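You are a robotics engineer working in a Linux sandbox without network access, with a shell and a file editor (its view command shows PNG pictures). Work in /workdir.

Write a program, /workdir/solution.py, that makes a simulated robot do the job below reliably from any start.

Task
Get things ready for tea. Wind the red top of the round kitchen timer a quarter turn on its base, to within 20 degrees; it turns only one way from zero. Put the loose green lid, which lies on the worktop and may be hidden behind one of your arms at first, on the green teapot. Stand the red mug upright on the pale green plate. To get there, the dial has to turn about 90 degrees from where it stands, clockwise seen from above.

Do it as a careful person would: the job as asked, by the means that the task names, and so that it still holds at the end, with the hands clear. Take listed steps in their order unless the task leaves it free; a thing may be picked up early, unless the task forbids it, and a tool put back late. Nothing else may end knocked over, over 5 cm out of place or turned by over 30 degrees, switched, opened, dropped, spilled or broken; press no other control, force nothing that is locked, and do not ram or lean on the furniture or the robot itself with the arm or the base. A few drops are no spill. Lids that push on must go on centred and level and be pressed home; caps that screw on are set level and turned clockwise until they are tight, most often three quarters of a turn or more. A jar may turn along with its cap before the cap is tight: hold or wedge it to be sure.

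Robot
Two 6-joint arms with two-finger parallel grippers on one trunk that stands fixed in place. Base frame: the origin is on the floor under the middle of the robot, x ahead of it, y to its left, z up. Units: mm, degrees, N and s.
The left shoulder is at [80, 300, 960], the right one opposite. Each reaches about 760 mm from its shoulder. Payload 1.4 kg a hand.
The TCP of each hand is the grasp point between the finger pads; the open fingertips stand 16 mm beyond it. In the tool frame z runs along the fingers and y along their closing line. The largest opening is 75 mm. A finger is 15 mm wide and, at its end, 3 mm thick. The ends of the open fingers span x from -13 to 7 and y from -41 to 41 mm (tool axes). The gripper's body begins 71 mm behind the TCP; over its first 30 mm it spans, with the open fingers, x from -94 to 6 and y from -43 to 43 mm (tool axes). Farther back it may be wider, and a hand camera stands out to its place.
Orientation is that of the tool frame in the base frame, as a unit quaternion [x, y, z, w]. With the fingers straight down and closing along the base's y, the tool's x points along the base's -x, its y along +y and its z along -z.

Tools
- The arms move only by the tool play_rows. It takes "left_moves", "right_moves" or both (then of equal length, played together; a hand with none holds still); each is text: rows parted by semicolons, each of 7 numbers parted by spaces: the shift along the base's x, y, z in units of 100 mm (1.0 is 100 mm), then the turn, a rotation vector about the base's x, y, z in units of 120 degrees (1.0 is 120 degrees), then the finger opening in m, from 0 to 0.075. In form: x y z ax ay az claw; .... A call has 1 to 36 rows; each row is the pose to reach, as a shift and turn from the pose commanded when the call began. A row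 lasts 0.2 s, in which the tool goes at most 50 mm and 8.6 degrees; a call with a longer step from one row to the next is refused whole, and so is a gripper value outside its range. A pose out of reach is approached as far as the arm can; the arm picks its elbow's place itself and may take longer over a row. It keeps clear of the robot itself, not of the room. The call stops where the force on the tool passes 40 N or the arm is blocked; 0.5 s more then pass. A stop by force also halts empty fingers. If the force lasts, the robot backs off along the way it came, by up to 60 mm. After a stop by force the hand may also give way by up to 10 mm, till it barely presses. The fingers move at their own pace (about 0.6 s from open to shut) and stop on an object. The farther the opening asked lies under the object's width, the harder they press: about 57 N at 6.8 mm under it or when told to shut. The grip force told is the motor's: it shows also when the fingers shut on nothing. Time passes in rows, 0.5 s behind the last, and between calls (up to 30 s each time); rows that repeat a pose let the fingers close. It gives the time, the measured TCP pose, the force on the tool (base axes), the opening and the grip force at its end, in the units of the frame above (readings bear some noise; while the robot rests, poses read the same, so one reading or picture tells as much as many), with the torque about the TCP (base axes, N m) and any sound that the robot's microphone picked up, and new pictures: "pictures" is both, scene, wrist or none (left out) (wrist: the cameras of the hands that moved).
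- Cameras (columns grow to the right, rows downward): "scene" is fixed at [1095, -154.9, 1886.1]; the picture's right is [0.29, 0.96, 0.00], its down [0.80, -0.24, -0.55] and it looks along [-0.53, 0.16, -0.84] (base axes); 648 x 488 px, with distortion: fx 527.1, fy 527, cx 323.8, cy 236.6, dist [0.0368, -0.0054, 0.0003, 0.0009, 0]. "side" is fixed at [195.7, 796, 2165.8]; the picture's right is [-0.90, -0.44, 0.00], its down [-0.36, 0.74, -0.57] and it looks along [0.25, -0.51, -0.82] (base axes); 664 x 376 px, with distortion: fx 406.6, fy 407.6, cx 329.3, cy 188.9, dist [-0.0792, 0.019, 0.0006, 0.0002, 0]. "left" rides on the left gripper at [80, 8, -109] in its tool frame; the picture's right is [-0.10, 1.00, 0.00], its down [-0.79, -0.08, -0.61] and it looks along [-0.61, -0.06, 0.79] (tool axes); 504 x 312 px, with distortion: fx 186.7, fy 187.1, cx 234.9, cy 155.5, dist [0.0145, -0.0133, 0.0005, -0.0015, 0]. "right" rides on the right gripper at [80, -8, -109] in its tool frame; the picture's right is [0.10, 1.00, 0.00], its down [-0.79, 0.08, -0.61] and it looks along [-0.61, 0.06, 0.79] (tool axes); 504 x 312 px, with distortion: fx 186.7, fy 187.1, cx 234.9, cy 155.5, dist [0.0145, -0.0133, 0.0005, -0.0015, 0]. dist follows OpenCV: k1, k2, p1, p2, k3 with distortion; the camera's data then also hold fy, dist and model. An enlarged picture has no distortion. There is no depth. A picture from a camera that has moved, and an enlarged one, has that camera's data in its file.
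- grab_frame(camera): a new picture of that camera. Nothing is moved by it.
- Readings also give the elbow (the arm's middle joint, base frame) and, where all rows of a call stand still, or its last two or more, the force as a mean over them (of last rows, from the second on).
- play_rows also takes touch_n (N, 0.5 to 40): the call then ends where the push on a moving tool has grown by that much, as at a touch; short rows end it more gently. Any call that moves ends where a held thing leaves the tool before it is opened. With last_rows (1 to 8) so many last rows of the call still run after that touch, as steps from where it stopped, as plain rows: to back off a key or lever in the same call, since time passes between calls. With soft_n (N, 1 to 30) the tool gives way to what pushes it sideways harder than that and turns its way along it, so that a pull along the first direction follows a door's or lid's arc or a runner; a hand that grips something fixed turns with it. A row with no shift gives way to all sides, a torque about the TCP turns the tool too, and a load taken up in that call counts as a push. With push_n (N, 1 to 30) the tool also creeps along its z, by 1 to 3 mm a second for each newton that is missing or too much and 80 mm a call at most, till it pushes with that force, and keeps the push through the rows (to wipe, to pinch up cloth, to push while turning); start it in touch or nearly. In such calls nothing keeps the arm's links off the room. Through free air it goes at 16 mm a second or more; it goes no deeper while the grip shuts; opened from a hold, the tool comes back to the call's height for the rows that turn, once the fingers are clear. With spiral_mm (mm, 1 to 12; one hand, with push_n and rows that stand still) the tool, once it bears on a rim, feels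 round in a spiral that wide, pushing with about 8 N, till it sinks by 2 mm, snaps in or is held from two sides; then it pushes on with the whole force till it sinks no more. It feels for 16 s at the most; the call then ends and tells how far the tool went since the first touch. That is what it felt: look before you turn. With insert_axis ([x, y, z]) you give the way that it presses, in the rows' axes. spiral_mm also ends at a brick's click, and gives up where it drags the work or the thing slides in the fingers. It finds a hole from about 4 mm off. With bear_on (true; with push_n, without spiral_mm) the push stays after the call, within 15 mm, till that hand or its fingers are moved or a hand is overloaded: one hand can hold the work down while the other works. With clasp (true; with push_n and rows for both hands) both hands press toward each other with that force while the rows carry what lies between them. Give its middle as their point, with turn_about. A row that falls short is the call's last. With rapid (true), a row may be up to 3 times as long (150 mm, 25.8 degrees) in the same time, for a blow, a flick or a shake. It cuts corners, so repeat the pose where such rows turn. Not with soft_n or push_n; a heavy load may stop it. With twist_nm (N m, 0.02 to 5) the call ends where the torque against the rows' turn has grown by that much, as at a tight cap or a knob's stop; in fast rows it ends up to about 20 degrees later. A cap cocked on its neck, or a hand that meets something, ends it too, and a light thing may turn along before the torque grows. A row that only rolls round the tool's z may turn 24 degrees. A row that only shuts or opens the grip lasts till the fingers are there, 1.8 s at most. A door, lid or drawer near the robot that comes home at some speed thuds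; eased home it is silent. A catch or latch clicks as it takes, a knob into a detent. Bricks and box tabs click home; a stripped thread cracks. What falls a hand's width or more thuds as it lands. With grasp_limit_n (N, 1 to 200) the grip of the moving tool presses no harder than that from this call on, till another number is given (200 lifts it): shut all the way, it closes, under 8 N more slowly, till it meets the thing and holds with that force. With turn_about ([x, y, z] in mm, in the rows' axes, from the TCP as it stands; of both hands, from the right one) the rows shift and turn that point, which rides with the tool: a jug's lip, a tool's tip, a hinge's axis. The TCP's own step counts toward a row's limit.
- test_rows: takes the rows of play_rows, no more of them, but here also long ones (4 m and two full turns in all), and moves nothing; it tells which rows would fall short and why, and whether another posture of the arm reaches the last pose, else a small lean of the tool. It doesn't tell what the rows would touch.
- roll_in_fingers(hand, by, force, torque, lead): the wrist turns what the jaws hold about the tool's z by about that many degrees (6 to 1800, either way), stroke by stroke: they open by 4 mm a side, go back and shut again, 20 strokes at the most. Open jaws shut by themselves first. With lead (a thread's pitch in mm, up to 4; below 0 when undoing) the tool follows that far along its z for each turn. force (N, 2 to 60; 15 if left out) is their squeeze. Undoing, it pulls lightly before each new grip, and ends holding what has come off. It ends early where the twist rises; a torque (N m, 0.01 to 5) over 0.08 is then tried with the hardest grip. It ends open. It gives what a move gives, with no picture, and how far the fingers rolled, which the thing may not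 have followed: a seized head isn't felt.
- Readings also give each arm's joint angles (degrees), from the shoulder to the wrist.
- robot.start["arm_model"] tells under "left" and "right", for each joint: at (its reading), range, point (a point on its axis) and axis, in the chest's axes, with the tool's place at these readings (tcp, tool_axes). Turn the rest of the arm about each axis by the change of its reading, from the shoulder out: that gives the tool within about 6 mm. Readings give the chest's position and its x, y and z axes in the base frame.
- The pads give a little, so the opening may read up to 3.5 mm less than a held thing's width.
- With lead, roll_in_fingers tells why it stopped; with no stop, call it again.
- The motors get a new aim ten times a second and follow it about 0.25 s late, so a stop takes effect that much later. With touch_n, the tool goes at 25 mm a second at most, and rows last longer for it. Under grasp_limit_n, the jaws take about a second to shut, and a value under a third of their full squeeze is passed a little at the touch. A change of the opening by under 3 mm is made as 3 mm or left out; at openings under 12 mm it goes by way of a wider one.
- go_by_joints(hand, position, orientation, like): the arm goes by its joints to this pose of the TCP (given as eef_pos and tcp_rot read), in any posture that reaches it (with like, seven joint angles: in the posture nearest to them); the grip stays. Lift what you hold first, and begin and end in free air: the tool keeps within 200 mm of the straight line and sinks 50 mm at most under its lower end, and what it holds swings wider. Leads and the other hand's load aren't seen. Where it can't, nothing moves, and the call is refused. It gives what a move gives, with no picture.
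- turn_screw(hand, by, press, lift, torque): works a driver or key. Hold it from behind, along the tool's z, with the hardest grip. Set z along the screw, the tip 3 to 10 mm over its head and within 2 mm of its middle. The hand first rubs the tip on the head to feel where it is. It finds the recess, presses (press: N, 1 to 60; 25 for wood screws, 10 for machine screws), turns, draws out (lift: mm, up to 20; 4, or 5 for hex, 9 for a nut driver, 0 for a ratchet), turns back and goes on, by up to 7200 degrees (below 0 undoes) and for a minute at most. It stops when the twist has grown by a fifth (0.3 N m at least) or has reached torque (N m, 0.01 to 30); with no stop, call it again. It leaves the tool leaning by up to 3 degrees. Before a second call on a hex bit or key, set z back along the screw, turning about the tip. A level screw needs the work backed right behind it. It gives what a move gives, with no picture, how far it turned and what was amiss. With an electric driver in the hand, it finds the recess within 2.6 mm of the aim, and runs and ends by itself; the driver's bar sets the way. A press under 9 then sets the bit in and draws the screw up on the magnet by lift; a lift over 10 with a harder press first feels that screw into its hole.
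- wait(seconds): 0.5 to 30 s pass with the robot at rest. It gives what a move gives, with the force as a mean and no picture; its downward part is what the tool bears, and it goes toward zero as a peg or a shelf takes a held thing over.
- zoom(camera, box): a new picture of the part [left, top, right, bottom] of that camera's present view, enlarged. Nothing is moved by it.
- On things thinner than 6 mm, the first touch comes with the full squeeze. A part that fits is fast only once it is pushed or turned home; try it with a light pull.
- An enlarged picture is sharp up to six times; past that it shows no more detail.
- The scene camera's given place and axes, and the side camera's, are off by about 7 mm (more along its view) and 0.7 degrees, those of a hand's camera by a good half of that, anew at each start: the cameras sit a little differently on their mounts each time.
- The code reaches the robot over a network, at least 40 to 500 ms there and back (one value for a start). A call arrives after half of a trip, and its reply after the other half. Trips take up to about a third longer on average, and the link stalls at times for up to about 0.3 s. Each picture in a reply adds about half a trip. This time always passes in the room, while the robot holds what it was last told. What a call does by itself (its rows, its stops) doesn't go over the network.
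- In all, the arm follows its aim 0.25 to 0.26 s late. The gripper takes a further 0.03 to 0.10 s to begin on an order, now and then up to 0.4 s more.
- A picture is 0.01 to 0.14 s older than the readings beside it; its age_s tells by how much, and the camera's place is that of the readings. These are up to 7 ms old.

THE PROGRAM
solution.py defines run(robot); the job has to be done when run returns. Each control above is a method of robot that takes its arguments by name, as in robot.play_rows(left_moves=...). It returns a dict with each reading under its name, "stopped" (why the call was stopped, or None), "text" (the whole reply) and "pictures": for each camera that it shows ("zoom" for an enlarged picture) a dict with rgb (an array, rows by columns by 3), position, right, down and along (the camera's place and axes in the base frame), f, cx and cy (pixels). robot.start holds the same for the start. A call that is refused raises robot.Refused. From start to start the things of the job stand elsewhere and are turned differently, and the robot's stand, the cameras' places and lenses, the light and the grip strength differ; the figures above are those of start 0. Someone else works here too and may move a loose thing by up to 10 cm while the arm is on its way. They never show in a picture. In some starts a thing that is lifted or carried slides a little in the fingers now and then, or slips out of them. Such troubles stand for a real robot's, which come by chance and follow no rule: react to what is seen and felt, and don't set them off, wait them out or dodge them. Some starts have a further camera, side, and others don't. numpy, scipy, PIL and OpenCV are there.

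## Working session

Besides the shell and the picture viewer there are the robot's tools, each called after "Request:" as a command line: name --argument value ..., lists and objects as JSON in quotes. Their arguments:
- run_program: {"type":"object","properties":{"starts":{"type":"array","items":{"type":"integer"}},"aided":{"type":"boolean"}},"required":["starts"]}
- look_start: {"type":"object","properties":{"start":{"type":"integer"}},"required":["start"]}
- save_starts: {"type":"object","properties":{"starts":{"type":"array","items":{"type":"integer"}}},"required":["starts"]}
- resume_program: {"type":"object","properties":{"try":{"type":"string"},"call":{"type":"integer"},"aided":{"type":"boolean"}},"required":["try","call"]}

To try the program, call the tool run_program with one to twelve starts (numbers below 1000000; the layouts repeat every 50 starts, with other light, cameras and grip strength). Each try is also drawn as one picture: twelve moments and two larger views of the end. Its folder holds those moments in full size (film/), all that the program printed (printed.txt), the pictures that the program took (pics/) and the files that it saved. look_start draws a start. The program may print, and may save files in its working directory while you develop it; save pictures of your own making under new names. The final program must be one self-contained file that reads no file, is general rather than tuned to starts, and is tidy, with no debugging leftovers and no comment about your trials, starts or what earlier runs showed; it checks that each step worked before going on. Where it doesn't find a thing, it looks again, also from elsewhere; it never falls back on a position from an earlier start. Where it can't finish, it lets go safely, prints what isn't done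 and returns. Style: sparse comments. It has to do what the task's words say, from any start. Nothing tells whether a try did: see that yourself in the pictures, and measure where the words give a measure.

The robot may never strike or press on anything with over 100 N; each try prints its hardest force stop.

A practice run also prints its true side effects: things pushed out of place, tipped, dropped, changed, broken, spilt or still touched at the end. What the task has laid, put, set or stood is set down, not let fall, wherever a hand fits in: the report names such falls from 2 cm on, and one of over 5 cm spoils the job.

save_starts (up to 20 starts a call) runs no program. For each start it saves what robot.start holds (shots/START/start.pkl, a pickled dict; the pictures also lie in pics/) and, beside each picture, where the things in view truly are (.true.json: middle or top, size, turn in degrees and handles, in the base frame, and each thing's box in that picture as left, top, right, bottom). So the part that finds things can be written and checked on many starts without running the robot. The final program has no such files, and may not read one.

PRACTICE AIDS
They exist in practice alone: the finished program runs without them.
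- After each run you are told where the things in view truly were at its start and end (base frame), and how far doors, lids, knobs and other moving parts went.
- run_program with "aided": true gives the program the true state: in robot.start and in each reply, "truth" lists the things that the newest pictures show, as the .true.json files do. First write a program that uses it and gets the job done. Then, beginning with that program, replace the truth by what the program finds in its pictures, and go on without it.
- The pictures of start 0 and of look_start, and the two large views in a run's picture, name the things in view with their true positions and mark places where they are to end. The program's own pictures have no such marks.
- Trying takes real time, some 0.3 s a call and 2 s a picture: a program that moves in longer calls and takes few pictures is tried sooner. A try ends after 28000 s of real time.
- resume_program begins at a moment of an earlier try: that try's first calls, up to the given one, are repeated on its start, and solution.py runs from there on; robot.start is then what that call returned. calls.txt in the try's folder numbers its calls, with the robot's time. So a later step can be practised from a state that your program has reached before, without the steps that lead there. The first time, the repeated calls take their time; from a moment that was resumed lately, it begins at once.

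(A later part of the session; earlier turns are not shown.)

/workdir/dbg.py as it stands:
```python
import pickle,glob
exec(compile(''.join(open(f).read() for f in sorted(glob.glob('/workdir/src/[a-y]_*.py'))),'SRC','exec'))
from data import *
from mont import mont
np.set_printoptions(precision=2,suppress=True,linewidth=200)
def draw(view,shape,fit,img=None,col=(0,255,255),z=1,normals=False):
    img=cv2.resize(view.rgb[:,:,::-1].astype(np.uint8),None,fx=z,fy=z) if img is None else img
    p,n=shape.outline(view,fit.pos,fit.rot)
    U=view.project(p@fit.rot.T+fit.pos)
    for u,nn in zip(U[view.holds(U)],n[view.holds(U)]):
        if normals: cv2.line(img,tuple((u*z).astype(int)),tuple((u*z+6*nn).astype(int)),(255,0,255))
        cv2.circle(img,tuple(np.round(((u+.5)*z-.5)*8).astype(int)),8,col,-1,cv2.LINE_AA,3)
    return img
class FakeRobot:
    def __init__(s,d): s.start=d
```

View /workdir/runs/042_start160/film.png

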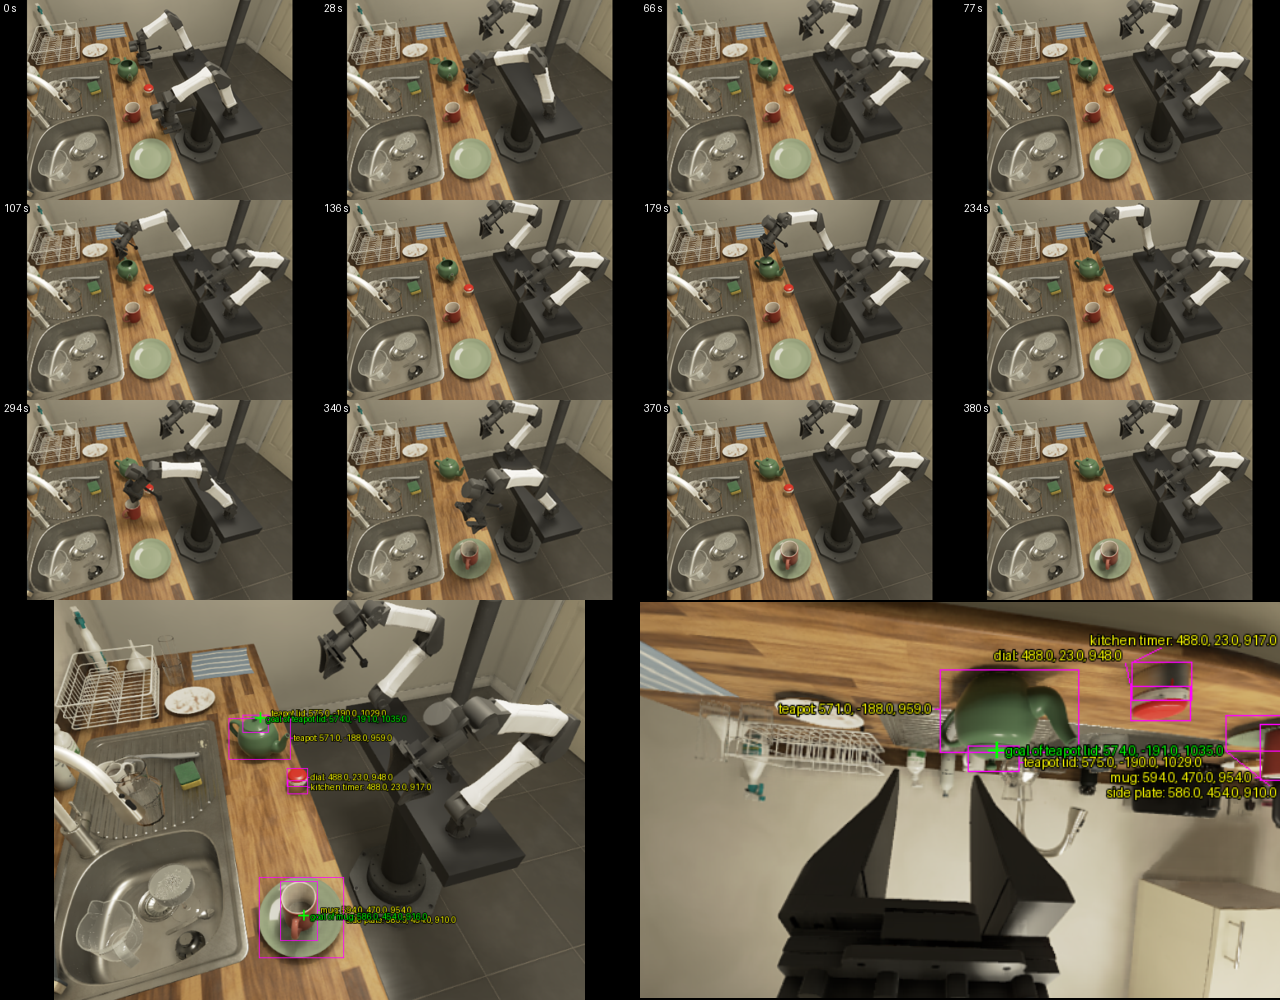

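```bash
cd /workdir && grep -vE 'play|learn' runs/042_start160/trace.txt | cut -c1-190 | sed -n 1,140p
```

```text
  3   3.4   see fingers far off [-4.8 -0.1  3. ] tilt [0. 0.] sup 1.00 score 0.94 
  3   3.4 mount left [-0.3  0.1  5.6]
  6   7.0   see fingers far off [-3.5 -1.8  2.3] tilt [-0.  0.] sup 1.00 score 0.96 
  6   7.0 mount right [-0.1  1.8  4.2]
  8   7.0   see pot far off [ -1.4   6.6 -10.8] tilt [-0.  0.] sup 0.76 score 0.72 
  8   7.0 confirm scene pot [ 601.7 -196.6  900. ] (array([nan, nan, nan]), np.float64(270.0), np.float64(0.13)) | true [nan nan nan] yaw None tilt None
  9   7.0   see mug far off [-3.9  0.8  1.3] tilt [-0.  0.] sup 0.83 score 0.80 
  9   7.0 confirm scene mug [630. 190. 900.] (array([nan, nan, nan]), np.float64(30.0), np.float64(0.55)) | true [nan nan nan] yaw None tilt None
 10   7.0   see plate far off [ 0.5 -2.9 -6.3] tilt [0. 0.] sup 1.00 score 1.00 
 10   7.0 confirm scene plate [591.1 448.9 900. ] (array([nan, nan, nan]), np.float64(0.0), np.float64(0.0)) | true [nan nan nan] yaw None tilt None
 11   7.0   see lid far off [-2.7 -2.  -2.2] tilt [ 0. -0.] sup 0.90 score 0.91 
 11   7.0 confirm scene lid [ 680. -380.  900.] (array([nan, nan, nan]), np.float64(0.0), np.float64(0.0)) | true [nan nan nan] yaw None tilt None
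 12   7.0   see timer far off [ 1.1  0.9 -0.8] tilt [-0.  0.] sup 0.93 score 1.00 
 12   7.0 confirm scene timer [500.  20. 900.] (array([nan, nan, nan]), np.float64(0.0), np.float64(0.0)) | true [nan nan nan] yaw None tilt None
 12   7.0 plan_stroke ['left', 46.0, -2.2, 51.5]
 15  14.5   see pot far off [ 2.1  5.6 -9.6] tilt [-0.  0.] sup 0.77 score 0.72 
 15  14.5 confirm scene pot [ 598.3 -194.2  900. ] (array([nan, nan, nan]), np.float64(270.0), np.float64(0.13)) | true [nan nan nan] yaw None tilt None
 16  14.5   see timer wrist off [-12.   -3.9   7.5] tilt [ 0.1 -2. ] sup 0.92 score 1.00 
 18  16.7   see timer wrist off [-0.9  0.   0.5] tilt [ 0.1 -1.7] sup 0.91 score 1.00 
 20  18.4   see timer wrist off [ 0.9  2.  -0.3] tilt [ 0.3 -0.1] sup 0.88 score 0.97 
 23  25.3   see timer wrist off [-0.2 -0.8  0.2] tilt [ 0.3 -0.3] sup 0.71 score 0.98 
 24  25.3   see timer far off [-0.  -0.3 -0.4] tilt [-0.  0.] sup 0.54 score 0.51 
 24  25.3 DIAL 0 zero 203 unchecked 0 marks [0.9 0.9 0. ] | true None base None
 25  27.8   grip 0.0 -> 60.8 20.0
 27  36.3   grip 75.0 -> 74.6 0.1
 29  37.7   see timer wrist off [ 1.3 -1.3  1.1] tilt [-1.  -0.8] sup 0.94 score 1.00 
 30  37.7   see timer far off [-0.2  0.1 -0. ] tilt [-0.  0.] sup 0.55 score 0.40 
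 30  37.7 DIAL 50 zero 153 unchecked 51 marks [0. 0.] | true None base None
 30  37.7 plan_stroke ['left', 46.0, -2.2, 53.0]
 33  43.3   see pot far off [ 2.1  5.5 -9.6] tilt [-0.  0.] sup 0.73 score 0.72 
 33  43.3 confirm scene pot [ 598.3 -194.2  900. ] (array([nan, nan, nan]), np.float64(270.0), np.float64(0.13)) | true [nan nan nan] yaw None tilt None
 34  43.3   see timer wrist off [-1.6 -0.7 -0.2] tilt [0.3 0. ] sup 0.92 score 1.00 
 36  45.5   see timer wrist off [ 1.1  2.2 -0.2] tilt [ 0.3 -0.1] sup 0.87 score 0.97 
 38  49.4   see timer wrist off [-0.  -1.   0.2] tilt [ 0.2 -0.3] sup 0.72 score 0.97 
 39  49.4   see timer far off [-0.4 -0.3 -0.5] tilt [-0.  0.] sup 0.54 score 0.51 
 39  49.4 DIAL 49 zero 155 unchecked 0 marks [0.9 0.8 0. ] | true None base None
 40  51.8   grip 0.0 -> 61.1 19.4
 42  60.3   grip 75.0 -> 74.9 0.0
 44  61.8   see timer wrist off [ 0.1 -2.3 -0.3] tilt [-0.7 -0. ] sup 0.94 score 1.00 
 45  61.8   see timer far off [-0.3 -0.3 -0.1] tilt [-0.  0.] sup 0.55 score 0.42 
 45  61.8 DIAL 101 zero 103 unchecked 53 marks [0. 0.] | true None base None
 48  66.0   see pot far off [ 2.1  5.7 -9.5] tilt [-0.  0.] sup 0.73 score 0.72 
 48  66.0 confirm scene pot [ 598.3 -194.2  900. ] (array([nan, nan, nan]), np.float64(270.0), np.float64(0.13)) | true [nan nan nan] yaw None tilt None
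 49  66.0   see timer far off [-0.4 -0.4 -0.2] tilt [-0.  0.] sup 0.94 score 1.00 
 49  66.0 DIAL 100 zero 104 unchecked 53 marks [0.] | true None base None
 52  70.7   see pot far off [ 2.   5.6 -9.6] tilt [-0.  0.] sup 0.72 score 0.72 
 52  70.7 confirm scene pot [ 598.3 -194.2  900. ] (array([nan, nan, nan]), np.float64(270.0), np.float64(0.13)) | true [nan nan nan] yaw None tilt None
 53  70.7   see timer wrist off [-0.6  0.   2.3] tilt [ 0.6 -0.4] sup 0.91 score 1.00 
 53  70.7 DIAL 99 zero 104 unchecked 0 marks [1.1] | true None base None
 53  70.7 plan_take ['right', 46.0, -7.3, 0.0]
 54  73.0   grip 44.0 -> 44.2 0.0
 57  76.7   see pot far off [ 2.   5.8 -9.5] tilt [-0.  0.] sup 0.72 score 0.72 
 57  76.7 confirm scene pot [ 598.3 -194.2  900. ] (array([nan, nan, nan]), np.float64(270.0), np.float64(0.13)) | true [nan nan nan] yaw None tilt None
 60  80.5   see pot far off [ 2.   5.6 -9.5] tilt [-0.  0.] sup 0.73 score 0.72 
 60  80.5 confirm scene pot [ 598.3 -194.2  900. ] (array([nan, nan, nan]), np.float64(270.0), np.float64(0.13)) | true [nan nan nan] yaw None tilt None
 61  80.5   see lid wrist off [-13.1 -12.9  11.5] tilt [-0.7 -3.2] sup 0.97 score 0.95 
 63  82.7   see lid wrist off [-0.   0.1  0.1] tilt [-0.5 -3.1] sup 0.99 score 0.96 
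 65  84.6   see lid wrist off [-0.   0.9  0.5] tilt [-0.3 -0.9] sup 1.00 score 0.88 
 67  86.5   see lid wrist off [-0.2 -0.1 -0.4] tilt [-0.   0.1] sup 0.02 score 0.00 
 68  86.5   see lid wrist off [-44.   88.7  -0.2] tilt [-0.9  0.2] sup 0.84 score 0.89 WIDE
 70  88.5   see lid wrist off [0.8 0.9 0.4] tilt [-0.4  0.5] sup 0.92 score 0.87 
 71  88.5   see lid far off [-1.   1.  -1.4] tilt [-0. -0.] sup 0.01 score 0.00 
 71  88.5 confirm scene lid [ 677.2 -378.8  900. ] None | true [nan nan nan] yaw None tilt None
 71  88.5 RECOVER Outdated the lid keeps moving
 71  88.5 plan_take ['right', 44.0, 21.1, 0.0]
 74  95.5   see pot far off [ 2.2  5.6 -9.2] tilt [-0.  0.] sup 0.66 score 0.72 
 74  95.5 confirm scene pot [ 598.3 -194.2  900. ] (array([nan, nan, nan]), np.float64(270.0), np.float64(0.13)) | true [nan nan nan] yaw None tilt None
 75  95.5   see lid far off [-4.2 17.3  9. ] tilt [-0.  0.] sup 0.65 score 0.26 
 75  95.5 confirm scene lid [ 599.2 -329.   900. ] None | true [nan nan nan] yaw None tilt None
 76  95.5   see lid wrist off [-1.   1.   0.6] tilt [ 0.3 -0.2] sup 0.81 score 0.82 
 78 101.8   see lid wrist off [-0.5 -1.3 -0.2] tilt [-0.2 -0.4] sup 0.79 score 0.68 
 80 103.9   see lid wrist off [-0.4  2.7 -1.5] tilt [ 0.2 -0.1] sup 0.94 score 0.69 
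 81 107.4 RECOVER Trouble the right hand has come down on something
 85 113.4   see pot far off [  1.5   1.  -13.2] tilt [-0.  0.] sup 0.70 score 0.72 
 85 113.4 confirm scene pot [ 598.3 -194.2  900. ] (array([nan, nan, nan]), np.float64(270.0), np.float64(0.13)) | true [nan nan nan] yaw None tilt None
 86 113.4   see lid far off [ 0.2 15.1  7.3] tilt [-0.  0.] sup 0.62 score 0.26 
 86 113.4 confirm scene lid [ 594.2 -329.   900. ] None | true [nan nan nan] yaw None tilt None
 87 113.4   see lid far off [-20.2  17.4  -5.2] tilt [-0.  0.] sup 0.11 score 0.15 
 87 113.4 confirm scene lid [ 599.2 -179.   900. ] None | true [nan nan nan] yaw None tilt None
 90 121.0   see pot far off [ 1.8  6.2 -9.2] tilt [-0.  0.] sup 0.73 score 0.72 
 90 121.0 confirm scene pot [ 598.3 -194.2  900. ] (array([nan, nan, nan]), np.float64(270.0), np.float64(0.13)) | true [nan nan nan] yaw None tilt None
 91 121.0   see lid far off [ 0.3 17.3  8.9] tilt [-0.  0.] sup 0.64 score 0.26 
 91 121.0 confirm scene lid [ 594.2 -329.   900. ] None | true [nan nan nan] yaw None tilt None
 92 121.0   see lid far off [-20.2  17.4  -5.2] tilt [-0.  0.] sup 0.12 score 0.16 
 92 121.0 confirm scene lid [ 599.2 -179.   900. ] None | true [nan nan nan] yaw None tilt None
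 93 121.0   see lid wrist off [ 0.5 -3.8  1.3] tilt [-0.1  0.1] sup 0.85 score 0.86 
 95 125.9   see lid wrist off [-0.   3.3 -1.7] tilt [ 0.2 -0.1] sup 0.97 score 0.62 
 96 129.4 RECOVER Trouble the right hand has come down on something
100 135.3   see pot far off [-0.1  5.5 -8.8] tilt [-0.  0.] sup 0.71 score 0.69 
100 135.3 confirm scene pot [ 598.3 -194.2  900. ] (array([nan, nan, nan]), np.float64(275.0), np.float64(0.13)) | true [nan nan nan] yaw None tilt None
101 135.3   see lid far off [18.   3.8  7.4] tilt [-0.  0.] sup 0.65 score 0.21 
101 135.3 confirm scene lid [ 574.2 -319.   900. ] None | true [nan nan nan] yaw None tilt None
104 142.5   see pot far off [-0.1  6.  -8.4] tilt [-0.  0.] sup 0.72 score 0.70 
104 142.5 confirm scene pot [ 598.3 -194.2  900. ] (array([nan, nan, nan]), np.float64(275.0), np.float64(0.13)) | true [nan nan nan] yaw None tilt None
105 142.5   see lid far off [18.   3.8  7.4] tilt [-0.  0.] sup 0.64 score 0.21 
105 142.5 confirm scene lid [ 574.2 -319.   900. ] None | true [nan nan nan] yaw None tilt None
106 142.5   see lid wrist off [ 0.2 -2.9  0.9] tilt [-0.4  0. ] sup 0.79 score 0.84 
108 147.3   see lid wrist off [-0.5  1.9  0.6] tilt [-0.6  0.5] sup 0.80 score 0.81 
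112 156.9   see lid wrist off [ 0.7 -1.5  0.8] tilt [ 0.3 -0.7] sup 0.87 score 0.76 
115 163.9   see lid wrist off [ 0.5 -0.4 -1.1] tilt [-1.   0.9] sup 0.50 score 0.69 
116 163.9   see lid wrist off [ 0.  -0.6 -1. ] tilt [-1.1  1.1] sup 0.49 score 0.70 
117 163.9   see lid wrist off [ 1.1 -0.7 -1. ] tilt [-0.5 -0.1] sup 0.86 score 0.71 WIDE
119 169.9   grip 0.0 -> 18.6 29.8
119 169.9 plan_slide [33.3, -13.8, 0.0]
122 174.0   see lifted wrist off [-1.8  0.4  1.6] tilt [-0.   0.9] sup 0.76 score 0.71 
122 174.0   hold [26.   0.5 29.3] tilt 1.3 to seat [  64.4 -129.8  -71.7] | true [nan nan nan] None
122 174.0 plan_put [12.9]
125 179.0   see pot far off [ -1.7   7.8 -11.4] tilt [-0.  0.] sup 0.71 score 0.53 
125 179.0 confirm scene pot [ 590.7 -209.5  900. ] (array([nan, nan, nan]), np.float64(315.0), np.float64(0.51)) | true [nan nan nan] yaw None tilt None
125 179.0 RECOVER Outdated things keep moving
127 190.8 plan_put [12.0]
131 199.6   see pot far off [ 1.8  5.3 -9.8] tilt [-0.  0.] sup 0.75 score 0.56 
131 199.6 confirm scene pot [ 587.2 -204.9  900. ] (array([nan, nan, nan]), np.float64(315.0), np.float64(0.51)) | true [nan nan nan] yaw None tilt None
132 199.6   see lifted wrist off [  0.7  -0.5 -13.5] tilt [-0.5 -1.9] sup 0.76 score 0.61 
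132 199.6   hold [35.1 -0.1 39.3] tilt 2.0 to seat [-0.2 -0.  15.4] | true [nan nan nan] None
133 199.6   see pot wrist off [0.4 3.8 1.3] tilt [-0.2  0.4] sup 0.54 score 0.54 
133 199.6   look: to seat [-0.2 -3.8 13.1] | true [nan nan nan] None sup 1.00
135 204.9   see lifted wrist off [-0.1 -0.2 -0.2] tilt [-0.1  0.3] sup 0.84 score 0.67 
135 204.9   hold [35.4 -0.3 39.3] tilt 0.4 to seat [-0.7 -0.7 21.5] | true [nan nan nan] None
136 204.9   see pot wrist off [ 0.3  2.4 -0.7] tilt [-0.   0.2] sup 0.63 score 0.64 
136 204.9   look: to seat [-0.9 -2.9 21.8] | true [nan nan nan] None sup 0.92
138 208.8   see lifted wrist off [ 0.1 -0.3  0.4] tilt [0.2 0.1] sup 0.84 score 0.68 
138 208.8   hold [35.1 -0.6 39. ] tilt 0.2 to seat [ 0.2 -0.8 21. ] | true [nan nan nan] None
139 208.8   see pot wrist off [ 0.6  0.7 -0.4] tilt [0.2 0. ] sup 0.66 score 0.67 
139 208.8   look: to seat [ 0.2 -0.9 21. ] | true [nan nan nan] None sup 0.94
142 215.4   grip 44.0 -> 44.5 0.2
144 217.6   see lid wrist off [-34.8  -8.3  13.9] tilt [-2.  -3.4] sup 0.48 score 0.69 
144 217.6   see lid wrist off [-0.3 -1.2 -1.1] tilt [0.1 0.3] sup 0.49 score 0.43 
144 217.6   see lid wrist off [ 0.8 -3.8 -2.6] tilt [-6.  -3.2] sup 0.51 score 0.45 
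144 217.6   see lid wrist off [ 2.3 -0.4 -2.4] tilt [ 2.  -6.9] sup 0.52 score 0.44 
144 217.6   see lid wrist off [-19.1   8.3  -3.7] tilt [ 5.  -7.1] sup 0.41 score 0.65 
144 217.6   see lid wrist off [-23.9   5.2  -2.5] tilt [-0.3 -1.3] sup 0.48 score 0.62 
144 217.6   see lid wrist off [-30.8  -4.3   0.3] tilt [-1.1 -2.4] sup 0.37 score 0.69 
144 217.6   see lid wrist off [ 2.7 -3.5 -4.2] tilt [ -5.4 -11. ] sup 0.35 score 0.48 
144 217.6   see lid wrist off [-15.7  -2.7  10.6] tilt [ 6.  -4.4] sup 0.38 score 0.48 
144 217.6   see lid wrist off [-25.5   8.8   3. ] tilt [ 0.5 -1.4] sup 0.41 score 0.48 
144 217.6   see lid wrist off [-34.4  -2.   -1.7] tilt [-1.9  0.3] sup 0.34 score 0.63 
144 217.6   see lid wrist off [ 0.7 -7.6 -6.8] tilt [-14.3   1.9] sup 0.48 score 0.42 
144 217.6 SITS lid False | true [nan nan nan] None
146 222.8   see lid wrist off [-0.3 -0.9 -1.3] tilt [0.4 0.3] sup 0.45 score 0.37 
```

```bash
cd /workdir && cat dev_shim.py | head -120; cat sv.py; ls runs/042_start160
```

```text
import pickle, time, traceback
np.set_printoptions(precision=1, suppress=True, linewidth=200)
OUT = open('trace.txt', 'w'); SIGHTS = []; MOVES = []
def say(*a): print(*a, file=OUT, flush=True)
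class Logged:
    def __init__(s, robot):
        s.r = robot; s.start = robot.start; s.Refused = robot.Refused; s.n = 0; s.last = robot.start; s.pic = None
        s.T = {t['name']: t for t in robot.start.get('truth', [])}; s.fresh = set()
    def __getattr__(s, name):
        def call(**k):
            r = getattr(s.r, name)(**k); s.n += 1
            if 'clock' in r: s.last = r
            for p in r.get('pictures', {}).values(): s.pic = p
            for t in r.get('truth', []):
                o = s.T.get(t['name'])
                if o and t['name'] in NAMES.values() and np.linalg.norm(np.subtract(o['centre'], t['centre'])) > 1.5 and not (JOB[0].held and NAMES[JOB[0].held.name] == t['name']):
                    say('      TRUTH moved', t['name'], o['centre'], t['centre'], t.get('yaw'), t.get('tilt'))
                s.T[t['name']] = t
            extra = {a: b for a, b in r.items() if 'sound' in a or 'hear' in a or 'microphone' in a}
            if extra or r.get('stopped') or any('out of reach' in x for x in r): say('      !!', s.n, name, r.get('stopped'), extra, [(x, r[x]) for x in r if 'reach' in x or 'width' in x])
            return r
        return call
NAMES = {'timer': 'kitchen timer', 'lid': 'teapot lid', 'pot': 'teapot', 'mug': 'mug', 'plate': 'side plate'}
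JOB = []; LAST = [0]
def truth(name):
    t = JOB[0].robot.T.get(NAMES[name])
    if not t: return np.full(3, np.nan)
    c = np.array(t['centre']) + {'pot': 3, 'mug': -19}.get(name, 0) * heading(t['yaw']); c[2] -= t['size'][2] / 2
    return c
def tr(name):
    t = JOB[0].robot.T.get(NAMES[name], {}); return f"{truth(name)} yaw {t.get('yaw')} tilt {t.get('tilt')}"
def hook(cls, name):
    def deco(f):
        old = getattr(cls, name) if not isinstance(cls, dict) else cls[name]
        new = lambda *a, **k: f(old, *a, **k)
        if isinstance(cls, dict): cls[name] = new
        else: setattr(cls, name, new)
    return deco
def stamp(): return '%3d %5.1f' % (JOB[0].robot.n, JOB[0].robot.last['clock'])
@hook(Job, '__init__')
def _(old, s, r): JOB.append(s); old(s, r)
@hook(Arm, 'play')
def _(old, s, path, lead=0.0, wiggle=False):
    q0, p0 = s.q, s.pose()[0]; old(s, path, lead, wiggle); p = s.forward(path[-1])[0][0]
    MOVES.append((s.side, q0, path, s.aim.copy(), s.q.copy(), s.load, wiggle))
    say(stamp(), '  play', s.side[0], len(path), 'by', p - p0, 'err', s.pose()[0] - p, 'q', s.q.round(), 'F', np.array(JOB[0].robot.last[s.side + '_force']), 'W' if wiggle else '', '%.1f' % s.load if s.load else '')
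@hook(Arm, 'grip')
def _(old, s, o, **k): old(s, o, **k); say(stamp(), '  grip', o, '->', s.width, JOB[0].robot.last[s.side + '_finger_force'])
@hook(HandCamera, 'calibrate')
def _(old, s): old(s); say(stamp(), 'mount', s.name, s.mount)
@hook(globals(), 'locate')
def _(old, view, shape, pos, rot, window, tilt):
    fit = old(view, shape, pos, rot, window, tilt); J = JOB[0]; name = next((k for k, v in SHAPES.items() if v is shape), 'lifted' if shape is LIFTED_LID else 'fingers')
    SIGHTS.append(dict(n=J.robot.n, name=name, rgb=np.clip(view.rgb+.5,0,255).astype(np.uint8), eye=view.eye, axes=view.axes, f=view.f, centre=view.centre, dist=view.dist, clear=view.clear,
                       args=(pos, rot, window, tilt), fit=(fit.pos, fit.rot, fit.support, fit.score), T=dict(J.robot.T), held=J.held and J.held.name,
                       arm=J.working and (J.working.side, J.working.pose(), J.working.q, J.working.width)))
    say(stamp(), '  see', name, 'far' if tilt < .1 else 'wrist', 'off', fit.pos - pos, 'tilt', turn_of(fit.rot @ rot.T)[:2], 'sup %.2f score %.2f' % (fit.support, fit.score), 'WIDE' if window[0] > 60 else '')
    return fit
@hook(Job, 'confirm')
def _(old, s, camera, name, place):
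    t = old(s, camera, name, place)
    say(stamp(), 'confirm', camera.name, name, place, t and (t.pos - truth(name), t.yaw, round(t.handle.max(), 2)), '| true', tr(name)); return t
@hook(Job, 'check_hold')
def _(old, s):
    old(s); h = s.held; b = CARGO[h.name].base
    if b in s.things: say(stamp(), '  hold', h.pos, 'tilt %.1f' % tilt_of(h.pose()[1]), 'to seat', h.pose()[0] - seat_of(h.name, s.things), '| true', truth(h.name) - truth(b) - CARGO[h.name].seat * UP, s.robot.T.get(NAMES[h.name], {}).get('tilt'))
@hook(Job, 'look')
def _(old, s, arm, name):
    r = old(s, arm, name); h = s.held
    if h: say(stamp(), '  look: to seat', h.pose()[0] - seat_of(h.name, s.things), '| true', truth(h.name) - truth(name) - CARGO[h.name].seat * UP, s.robot.T.get(NAMES[h.name], {}).get('tilt'), 'sup %.2f' % r[1].support)
    return r
@hook(Dial, 'read')
def _(old, s, sights, clock):
    old(s, sights, clock); T = JOB[0].robot.T
    say(stamp(), 'DIAL', s.wound, 'zero', s.zero.argmax(), 'unchecked', s.unchecked, 'marks', np.array([read_mark(*x).max() for x in sights]), '| true', T.get('dial', {}).get('now'), 'base', T.get('kitchen timer', {}).get('yaw'))
for _n in ('plan_stroke', 'plan_take', 'plan_put', 'plan_slide'):
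    @hook(globals(), _n)
    def _(old, *a):
        r = old(*a); t = old.__name__, [getattr(v, 'side', None) or round(float(v), 1) for v in (r if isinstance(r, tuple) else np.atleast_1d(r))]
        if LAST[0] != t: say(stamp(), *t); LAST[0] = t
        return r
@hook(Job, 'sits')
def _(old, s, name):
    r = old(s, name); b = CARGO[name].base
    say(stamp(), 'SITS', name, r, '| true', truth(name) - truth(b) - CARGO[name].seat * UP, s.robot.T.get(NAMES[name], {}).get('tilt')); return r
@hook(Job, 'recover')
def _(old, s, t):
    say(stamp(), 'RECOVER', type(t).__name__, t); print('recover', str(t)[:70])
    if not isinstance(t, Trouble): say(*traceback.format_exception(t)); print('BUG', type(t))
    old(s, t)
_run = run
def run(robot):
    r = Logged(robot)
    try: _run(r)
    except Exception: say(traceback.format_exc()); raise
    finally:
        say(stamp(), 'END', *[k + ' ' + tr(k) for k in NAMES], r.T.get('dial', {}).get('now'))
        pickle.dump(SIGHTS, open('sights.pkl', 'wb')); pickle.dump(MOVES, open('moves.pkl', 'wb'))
@hook(Arm, 'forget')
def _(old, s): old(s); say(stamp(), 'FORGET', s.side, s.offsets); print('forget', s.side)
@hook(Arm, 'learn')
def _(old, s, *a):
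    r = old(s, *a); say(stamp(), '  learn', s.side[0], s.offsets, '' if r is None else f'MOVED {r}'); return r
from dbg import *
import sys
def sights(run): return pickle.load(open(f'/workdir/runs/{run}/sights.pkl','rb'))
def sview(s):
    v=View(dict(rgb=s['rgb'],position=s['eye'],right=s['axes'][0],down=s['axes'][1],along=s['axes'][2],f=s['f'][0],fy=s['f'][1],cx=s['centre'][0],cy=s['centre'][1],dist=s['dist']));v.clear=s['clear'].copy();return v
def pic(s,fit=None,label=''):
    v=sview(s);sh=SHAPES.get(s['name']) or (LIFTED_LID if s['name']=='lifted' else Fingers());im=s['rgb'][:,:,::-1].copy()
    c,_=cv2.findContours(1-v.clear,cv2.RETR_LIST,cv2.CHAIN_APPROX_NONE);cv2.drawContours(im,c,-1,(255,128,0),1)
    fit=fit or Fit(*s['fit'][:3]);im=draw(v,sh,fit,im)
    if s['arm'] and s['args'][3]>.1: im=im[::-1,::-1].copy()
    cv2.putText(im,'%s %d %s %.2f'%(label,s['n'],s['name'],fit.support),(4,16),0,.5,(0,255,255),1);return im
if __name__=='__main__':
    N=[int(a) for a in sys.argv[2:]];mont([pic(s) for s in sights(sys.argv[1]) if s['n'] in N],4,490)
calls.txt
film
film.png
moves.pkl
pics
printed.txt
sights.pkl
solution.py
trace.txt
```

```bash
cd /workdir && python sv.py 042_start160 8 11 61 68 76 80 95 108 112 115 122 125 && cp m0.png m1.png; grep -vE 'play|learn' runs/042_start170/trace.txt | cut -c1-170 | grep -vE 'timer|DIAL' | sed -n 1,70p
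```

```text
  3   3.6   see fingers far off [11.3 -0.   1.2] tilt [-0.  0.] sup 1.00 score 0.98 
  3   3.6 mount left [ 7.5 -0.  -8.6]
  6   7.8   see fingers far off [-1.7  1.8 -1.1] tilt [-0.  0.] sup 1.00 score 0.93 
  6   7.8 mount right [-1.9 -1.8  0.8]
  8   7.8   see pot far off [-4.9  1.4 -1.5] tilt [-0. -0.] sup 0.66 score 0.70 
  8   7.8 confirm scene pot [ 601.7 -189.   900. ] (array([nan, nan, nan]), np.float64(275.0), np.float64(0.13)) | true [nan nan nan] yaw None tilt None
  9   7.8   see mug far off [-14.4  11.7  16. ] tilt [ 0. -0.] sup 0.66 score 0.89 
  9   7.8 confirm scene mug [660. 175. 900.] (array([nan, nan, nan]), np.float64(45.0), np.float64(0.6)) | true [nan nan nan] yaw None tilt None
 10   7.8   see plate far off [-11.9   3.7   9.3] tilt [-0. -0.] sup 0.99 score 1.00 
 10   7.8 confirm scene plate [635.6 404.4 900. ] (array([nan, nan, nan]), np.float64(0.0), np.float64(0.0)) | true [nan nan nan] yaw None tilt None
 11   7.8   see lid far off [-3.2 -1.5  1.1] tilt [ 0. -0.] sup 0.35 score 0.55 
 11   7.8 confirm scene lid [ 650. -380.  900.] None | true [nan nan nan] yaw None tilt None
 12   7.8   see lid far off [-24.9   2.8  -2.6] tilt [0. 0.] sup 0.20 score 0.08 
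 12   7.8 confirm scene lid [ 615. -180.  900.] None | true [nan nan nan] yaw None tilt None
 13   7.8   see lid far off [-24.5  -6.5   6.5] tilt [-0.  0.] sup 0.45 score 0.16 
 13   7.8 confirm scene lid [ 695. -325.  900.] None | true [nan nan nan] yaw None tilt None
 14   7.8 plan_stroke ['left', 55.0, -10.4, 34.3]
 17  18.6   see lid far off [-3.3 -1.6  0.9] tilt [ 0. -0.] sup 0.35 score 0.46 
 17  18.6 confirm scene lid [ 650. -380.  900.] None | true [nan nan nan] yaw None tilt None
 18  18.6   see lid far off [14.3 -4.1 -3.2] tilt [0. 0.] sup 0.20 score 0.59 
 18  18.6 confirm scene lid [ 795. -285.  900.] None | true [nan nan nan] yaw None tilt None
 19  18.6   see lid far off [-3.  -2.3  1.1] tilt [0. 0.] sup 0.08 score 0.19 
 19  18.6 confirm scene lid [ 630. -420.  900.] None | true [nan nan nan] yaw None tilt None
 32  44.5   grip 0.0 -> 60.7 18.6
 34  51.9   grip 75.0 -> 74.7 0.2
 37  53.7 plan_stroke ['left', 52.0, -10.4, 34.5]
 40  59.1   see lid far off [-18.1   8.3  -6.1] tilt [ 0. -0.] sup 0.29 score 0.35 
 40  59.1 confirm scene lid [ 610. -190.  900.] None | true [nan nan nan] yaw None tilt None
 41  59.1   see lid far off [ 0.5 -2.8  2. ] tilt [-0. -0.] sup 0.08 score 0.26 
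 41  59.1 confirm scene lid [645. 345. 900.] None | true [nan nan nan] yaw None tilt None
 42  59.1   see lid far off [1.2 2.1 0.3] tilt [ 0. -0.] sup 0.07 score 0.27 
 42  59.1 confirm scene lid [665. 450. 900.] None | true [nan nan nan] yaw None tilt None
 51  75.5   grip 0.0 -> 61.0 19.0
 53  83.6   grip 75.0 -> 75.0 0.1
 56  85.6 plan_stroke ['left', 52.0, -10.4, 39.0]
 59  91.9   see lid far off [-1.3 -4.1 -5.1] tilt [ 0. -0.] sup 0.15 score 0.27 
 59  91.9 confirm scene lid [ 585. -195.  900.] None | true [nan nan nan] yaw None tilt None
 60  91.9   see lid far off [-22.9   5.   -5.6] tilt [ 0. -0.] sup 0.13 score 0.32 
 60  91.9 confirm scene lid [ 625. -175.  900.] None | true [nan nan nan] yaw None tilt None
 61  91.9   see lid far off [15.  -0.2  0.6] tilt [ 0. -0.] sup 0.10 score 0.27 
 61  91.9 confirm scene lid [645. 345. 900.] None | true [nan nan nan] yaw None tilt None
 71 111.8   grip 0.0 -> 61.1 19.3
 73 119.9   grip 75.0 -> 75.0 0.0
 79 129.2   see lid far off [-3.2 -1.5  1.1] tilt [ 0. -0.] sup 0.34 score 0.55 
 79 129.2 confirm scene lid [ 650. -380.  900.] None | true [nan nan nan] yaw None tilt None
 80 129.2   see lid far off [-26.1   0.2  -0.6] tilt [0. 0.] sup 0.19 score 0.09 
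 80 129.2 confirm scene lid [ 615. -175.  900.] None | true [nan nan nan] yaw None tilt None
 81 129.2   see lid far off [-24.5  -6.5   6.4] tilt [-0.  0.] sup 0.45 score 0.16 
 81 129.2 confirm scene lid [ 695. -325.  900.] None | true [nan nan nan] yaw None tilt None
 84 134.8   see lid far off [-5.6  3.6  4.3] tilt [ 0. -0.] sup 0.41 score 0.55 
 84 134.8 confirm scene lid [ 650. -380.  900.] None | true [nan nan nan] yaw None tilt None
 85 134.8   see lid far off [-26.1   0.2  -0.6] tilt [0. 0.] sup 0.20 score 0.09 
 85 134.8 confirm scene lid [ 615. -175.  900.] None | true [nan nan nan] yaw None tilt None
 86 134.8   see lid far off [-24.4  -6.5   6.4] tilt [-0.  0.] sup 0.43 score 0.16 
 86 134.8 confirm scene lid [ 695. -325.  900.] None | true [nan nan nan] yaw None tilt None
 88 134.8   see lid wrist off [4.1 0.3 4.5] tilt [1.5 5.2] sup 0.30 score 0.56 
 88 134.8 confirm right lid [ 720. -255.  900.] None | true [nan nan nan] yaw None tilt None
 89 134.8   see lid wrist off [ 24.8  -8.4 -29.1] tilt [0.8 5. ] sup 1.00 score 0.98 
 89 134.8 confirm right lid [ 590. -370.  900.] (array([nan, nan, nan]), np.float64(0.0), np.float64(0.0)) | true [nan nan nan] yaw None tilt None
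 89 134.8 plan_take ['right', 44.0, -7.7, 0.0]
 90 140.9   grip 44.0 -> 44.0 0.0
 93 144.1   see lid far off [-4.3  7.5  6.2] tilt [-0. -0.] sup 0.41 score 0.57 
 93 144.1 confirm scene lid [ 647.3 -381.   900. ] None | true [nan nan nan] yaw None tilt None
 94 144.1   see lid wrist off [ 49.3  -1.6 -28.5] tilt [1.6 3.8] sup 0.89 score 0.95 
 96 147.3   see lid wrist off [ 1.1 -0.  -0.4] tilt [1.  3.7] sup 0.84 score 0.95 
 98 150.0   see lid wrist off [-0.7  3.8  1.6] tilt [ 0.7 -0.6] sup 0.80 score 0.87 
100 153.2   see lid wrist off [0.7 1.3 1.9] tilt [ 0.1 -0.2] sup 0.85 score 0.82 
103 160.2   see lid wrist off [ 0.2 -1.3  0. ] tilt [-0.1 -0.5] sup 0.91 score 0.83 
105 164.7   see lid wrist off [ 1.7  0.8 -1.5] tilt [1.2 0.8] sup 0.61 score 0.69 
106 167.1   grip 0.0 -> 18.9 29.7
```

View /workdir/m1.png

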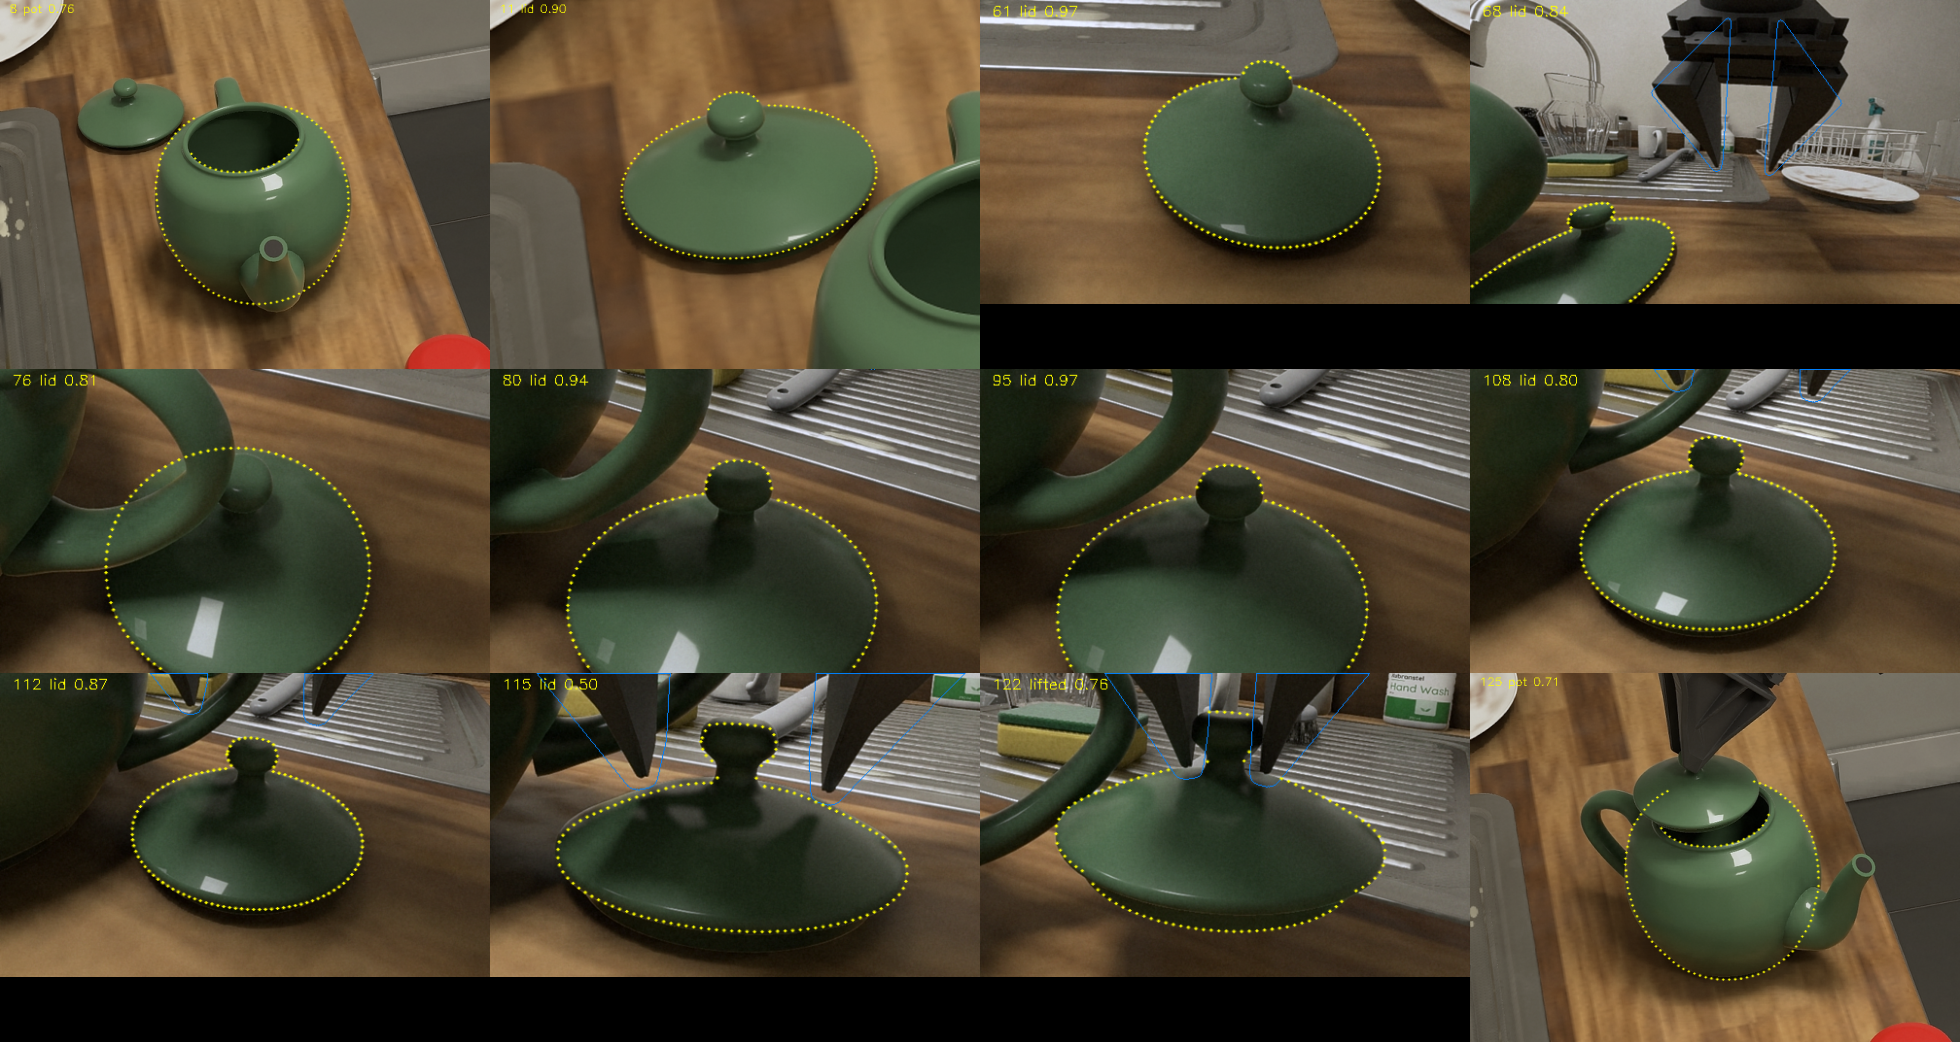

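```bash
cd /workdir && grep -vE 'play|learn' runs/042_start170/trace.txt | cut -c1-170 | grep -vE 'timer|DIAL' | sed -n 70,125p
```

```text
106 167.1   grip 0.0 -> 18.9 29.7
106 167.1 plan_slide [0.0, 0.0, 0.0]
108 169.0   see lifted wrist off [0.1 0.9 0.6] tilt [0.4 0.5] sup 0.74 score 0.74 
108 169.0   hold [27.4  0.8 29.9] tilt 1.3 to seat [ -14.6 -184.4  -84.6] | true [nan nan nan] None
108 169.0 plan_put [12.0]
111 175.5   see lifted wrist off [-0.2 -0.3 -0.4] tilt [-0.   0.3] sup 0.66 score 0.69 
111 175.5   hold [27.9  0.5 29.9] tilt 11.2 to seat [ 0.1 -1.8 37.8] | true [nan nan nan] None
112 175.5   see pot wrist off [11.  -9.5  0.3] tilt [-0.   1.1] sup 0.37 score 0.46 
113 175.5   see pot wrist off [1.1 0.3 0.6] tilt [0.2 0.7] sup 0.30 score 0.45 WIDE
113 175.5 RECOVER Trouble the pot isn't where it was
115 175.5   see pot far off [-5.2  1.6 -1.2] tilt [-0. -0.] sup 0.67 score 0.72 
115 175.5 confirm scene pot [ 601.7 -189.   900. ] (array([nan, nan, nan]), np.float64(270.0), np.float64(0.13)) | true [nan nan nan] yaw None tilt None
118 183.2   see lifted wrist off [-0.1  0.2 -0.4] tilt [-0.1  0.2] sup 0.69 score 0.69 
118 183.2   hold [28.2  0.7 30.1] tilt 10.4 to seat [ 0.4 -0.6 40.3] | true [nan nan nan] None
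119 183.2   see pot wrist off [ 19.4 -12.6  -2.5] tilt [-1.8  1.8] sup 0.38 score 0.40 
120 183.2   see pot wrist off [-50.   46.4  30.4] tilt [ 2.  -2.1] sup 0.30 score 0.42 WIDE
120 183.2 RECOVER Trouble the pot isn't where it was
122 183.2   see pot far off [-5.3  1.7 -1.2] tilt [-0. -0.] sup 0.67 score 0.72 
122 183.2 confirm scene pot [ 601.7 -189.   900. ] (array([nan, nan, nan]), np.float64(270.0), np.float64(0.13)) | true [nan nan nan] yaw None tilt None
125 190.4   see lifted wrist off [-0.2  0.5  1. ] tilt [0.3 0.1] sup 0.72 score 0.68 
125 190.4   hold [27.5  1.3 29.4] tilt 9.6 to seat [-0.7 -0.5 32.2] | true [nan nan nan] None
126 190.4   see pot wrist off [ 43.  -14.7 -13.4] tilt [-1.1 -0.9] sup 0.35 score 0.39 
127 190.4   see pot wrist off [-3.1 53.8  5.1] tilt [ 1.  -0.1] sup 0.32 score 0.45 WIDE
127 190.4 RECOVER Trouble the pot isn't where it was
129 190.4   see pot far off [-5.3  1.6 -1.2] tilt [-0. -0.] sup 0.68 score 0.72 
129 190.4 confirm scene pot [ 601.7 -189.   900. ] (array([nan, nan, nan]), np.float64(320.0), np.float64(0.13)) | true [nan nan nan] yaw None tilt None
132 197.0   see lifted wrist off [ 0.1 -1.2 -0.6] tilt [-0.4 -0.4] sup 0.71 score 0.70 
132 197.0   hold [28.   0.2 29.6] tilt 10.4 to seat [-0.2 -1.9 34.9] | true [nan nan nan] None
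133 197.0   see pot wrist off [ 39.1 -16.4 -12.1] tilt [-2.2 -0.4] sup 0.37 score 0.43 
134 197.0   see pot wrist off [-0.3 54.4  0.9] tilt [1.1 1.5] sup 0.30 score 0.46 WIDE
134 197.0 plan_put [-7.7]
137 204.3   see pot far off [-5.4  1.7 -1. ] tilt [-0. -0.] sup 0.69 score 0.72 
137 204.3 confirm scene pot [ 601.7 -189.   900. ] (array([nan, nan, nan]), np.float64(275.0), np.float64(0.13)) | true [nan nan nan] yaw None tilt None
140 211.5   grip 44.0 -> 43.9 0.0
141 213.3 plan_take ['left', 45.0, -26.9, -1.0]
142 216.2   grip 44.0 -> 43.9 0.0
145 221.0   see lid far off [-1.4 -1.3  1.8] tilt [ 0. -0.] sup 0.36 score 0.55 
145 221.0 confirm scene lid [ 647.3 -376.   900. ] None | true [nan nan nan] yaw None tilt None
148 226.1   see lid far off [-1.4 -1.3  1.8] tilt [ 0. -0.] sup 0.35 score 0.55 
148 226.1 confirm scene lid [ 647.3 -376.   900. ] None | true [nan nan nan] yaw None tilt None
149 226.1   see lid far off [-20.   -5.    3.9] tilt [-0.  0.] sup 0.41 score 0.30 
149 226.1 confirm scene lid [ 692.3 -331.   900. ] None | true [nan nan nan] yaw None tilt None
150 226.1   see lid far off [-2.7  0.6 -2.9] tilt [0. 0.] sup 0.12 score 0.33 
150 226.1 confirm scene lid [ 597.3 -321.   900. ] None | true [nan nan nan] yaw None tilt None
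151 226.1   see mug wrist off [-4.4 -3.6  0. ] tilt [0.1 0.2] sup 0.96 score 0.95 
153 234.0   see mug wrist off [-0.5 -0.   1. ] tilt [0.3 0.3] sup 0.86 score 0.78 
155 240.2   see mug wrist off [ 1.   0.4 -0.4] tilt [-0.1  0.1] sup 0.86 score 0.77 
156 242.7   grip 0.0 -> 7.6 43.0
156 242.7 plan_slide [0.0, 0.0, 0.0]
158 245.2   see mug wrist off [ 1.8 -0.  -1. ] tilt [-1.2 -0.6] sup 0.80 score 0.80 
158 245.2   hold [62.2 32.4 58.5] tilt 1.7 to seat [  27.9 -230.8   19.5] | true [nan nan nan] None
158 245.2 plan_put [10.4]
161 250.3   see lid far off [-1.4 -1.3  1.8] tilt [ 0. -0.] sup 0.36 score 0.55 
161 250.3 confirm scene lid [ 647.3 -376.   900. ] None | true [nan nan nan] yaw None tilt None
162 250.3   see mug wrist off [0.8 0.2 0.2] tilt [-0.3 -0.2] sup 0.90 score 0.77 
162 250.3   hold [61.4 32.4 59. ] tilt 0.7 to seat [-0.7 -3.  31.4] | true [nan nan nan] None
```

```bash
cd /workdir && python sv.py 042_start170 8 11 89 111 112 113 119 120 126 127 133 134
```

```text
(no output)
```

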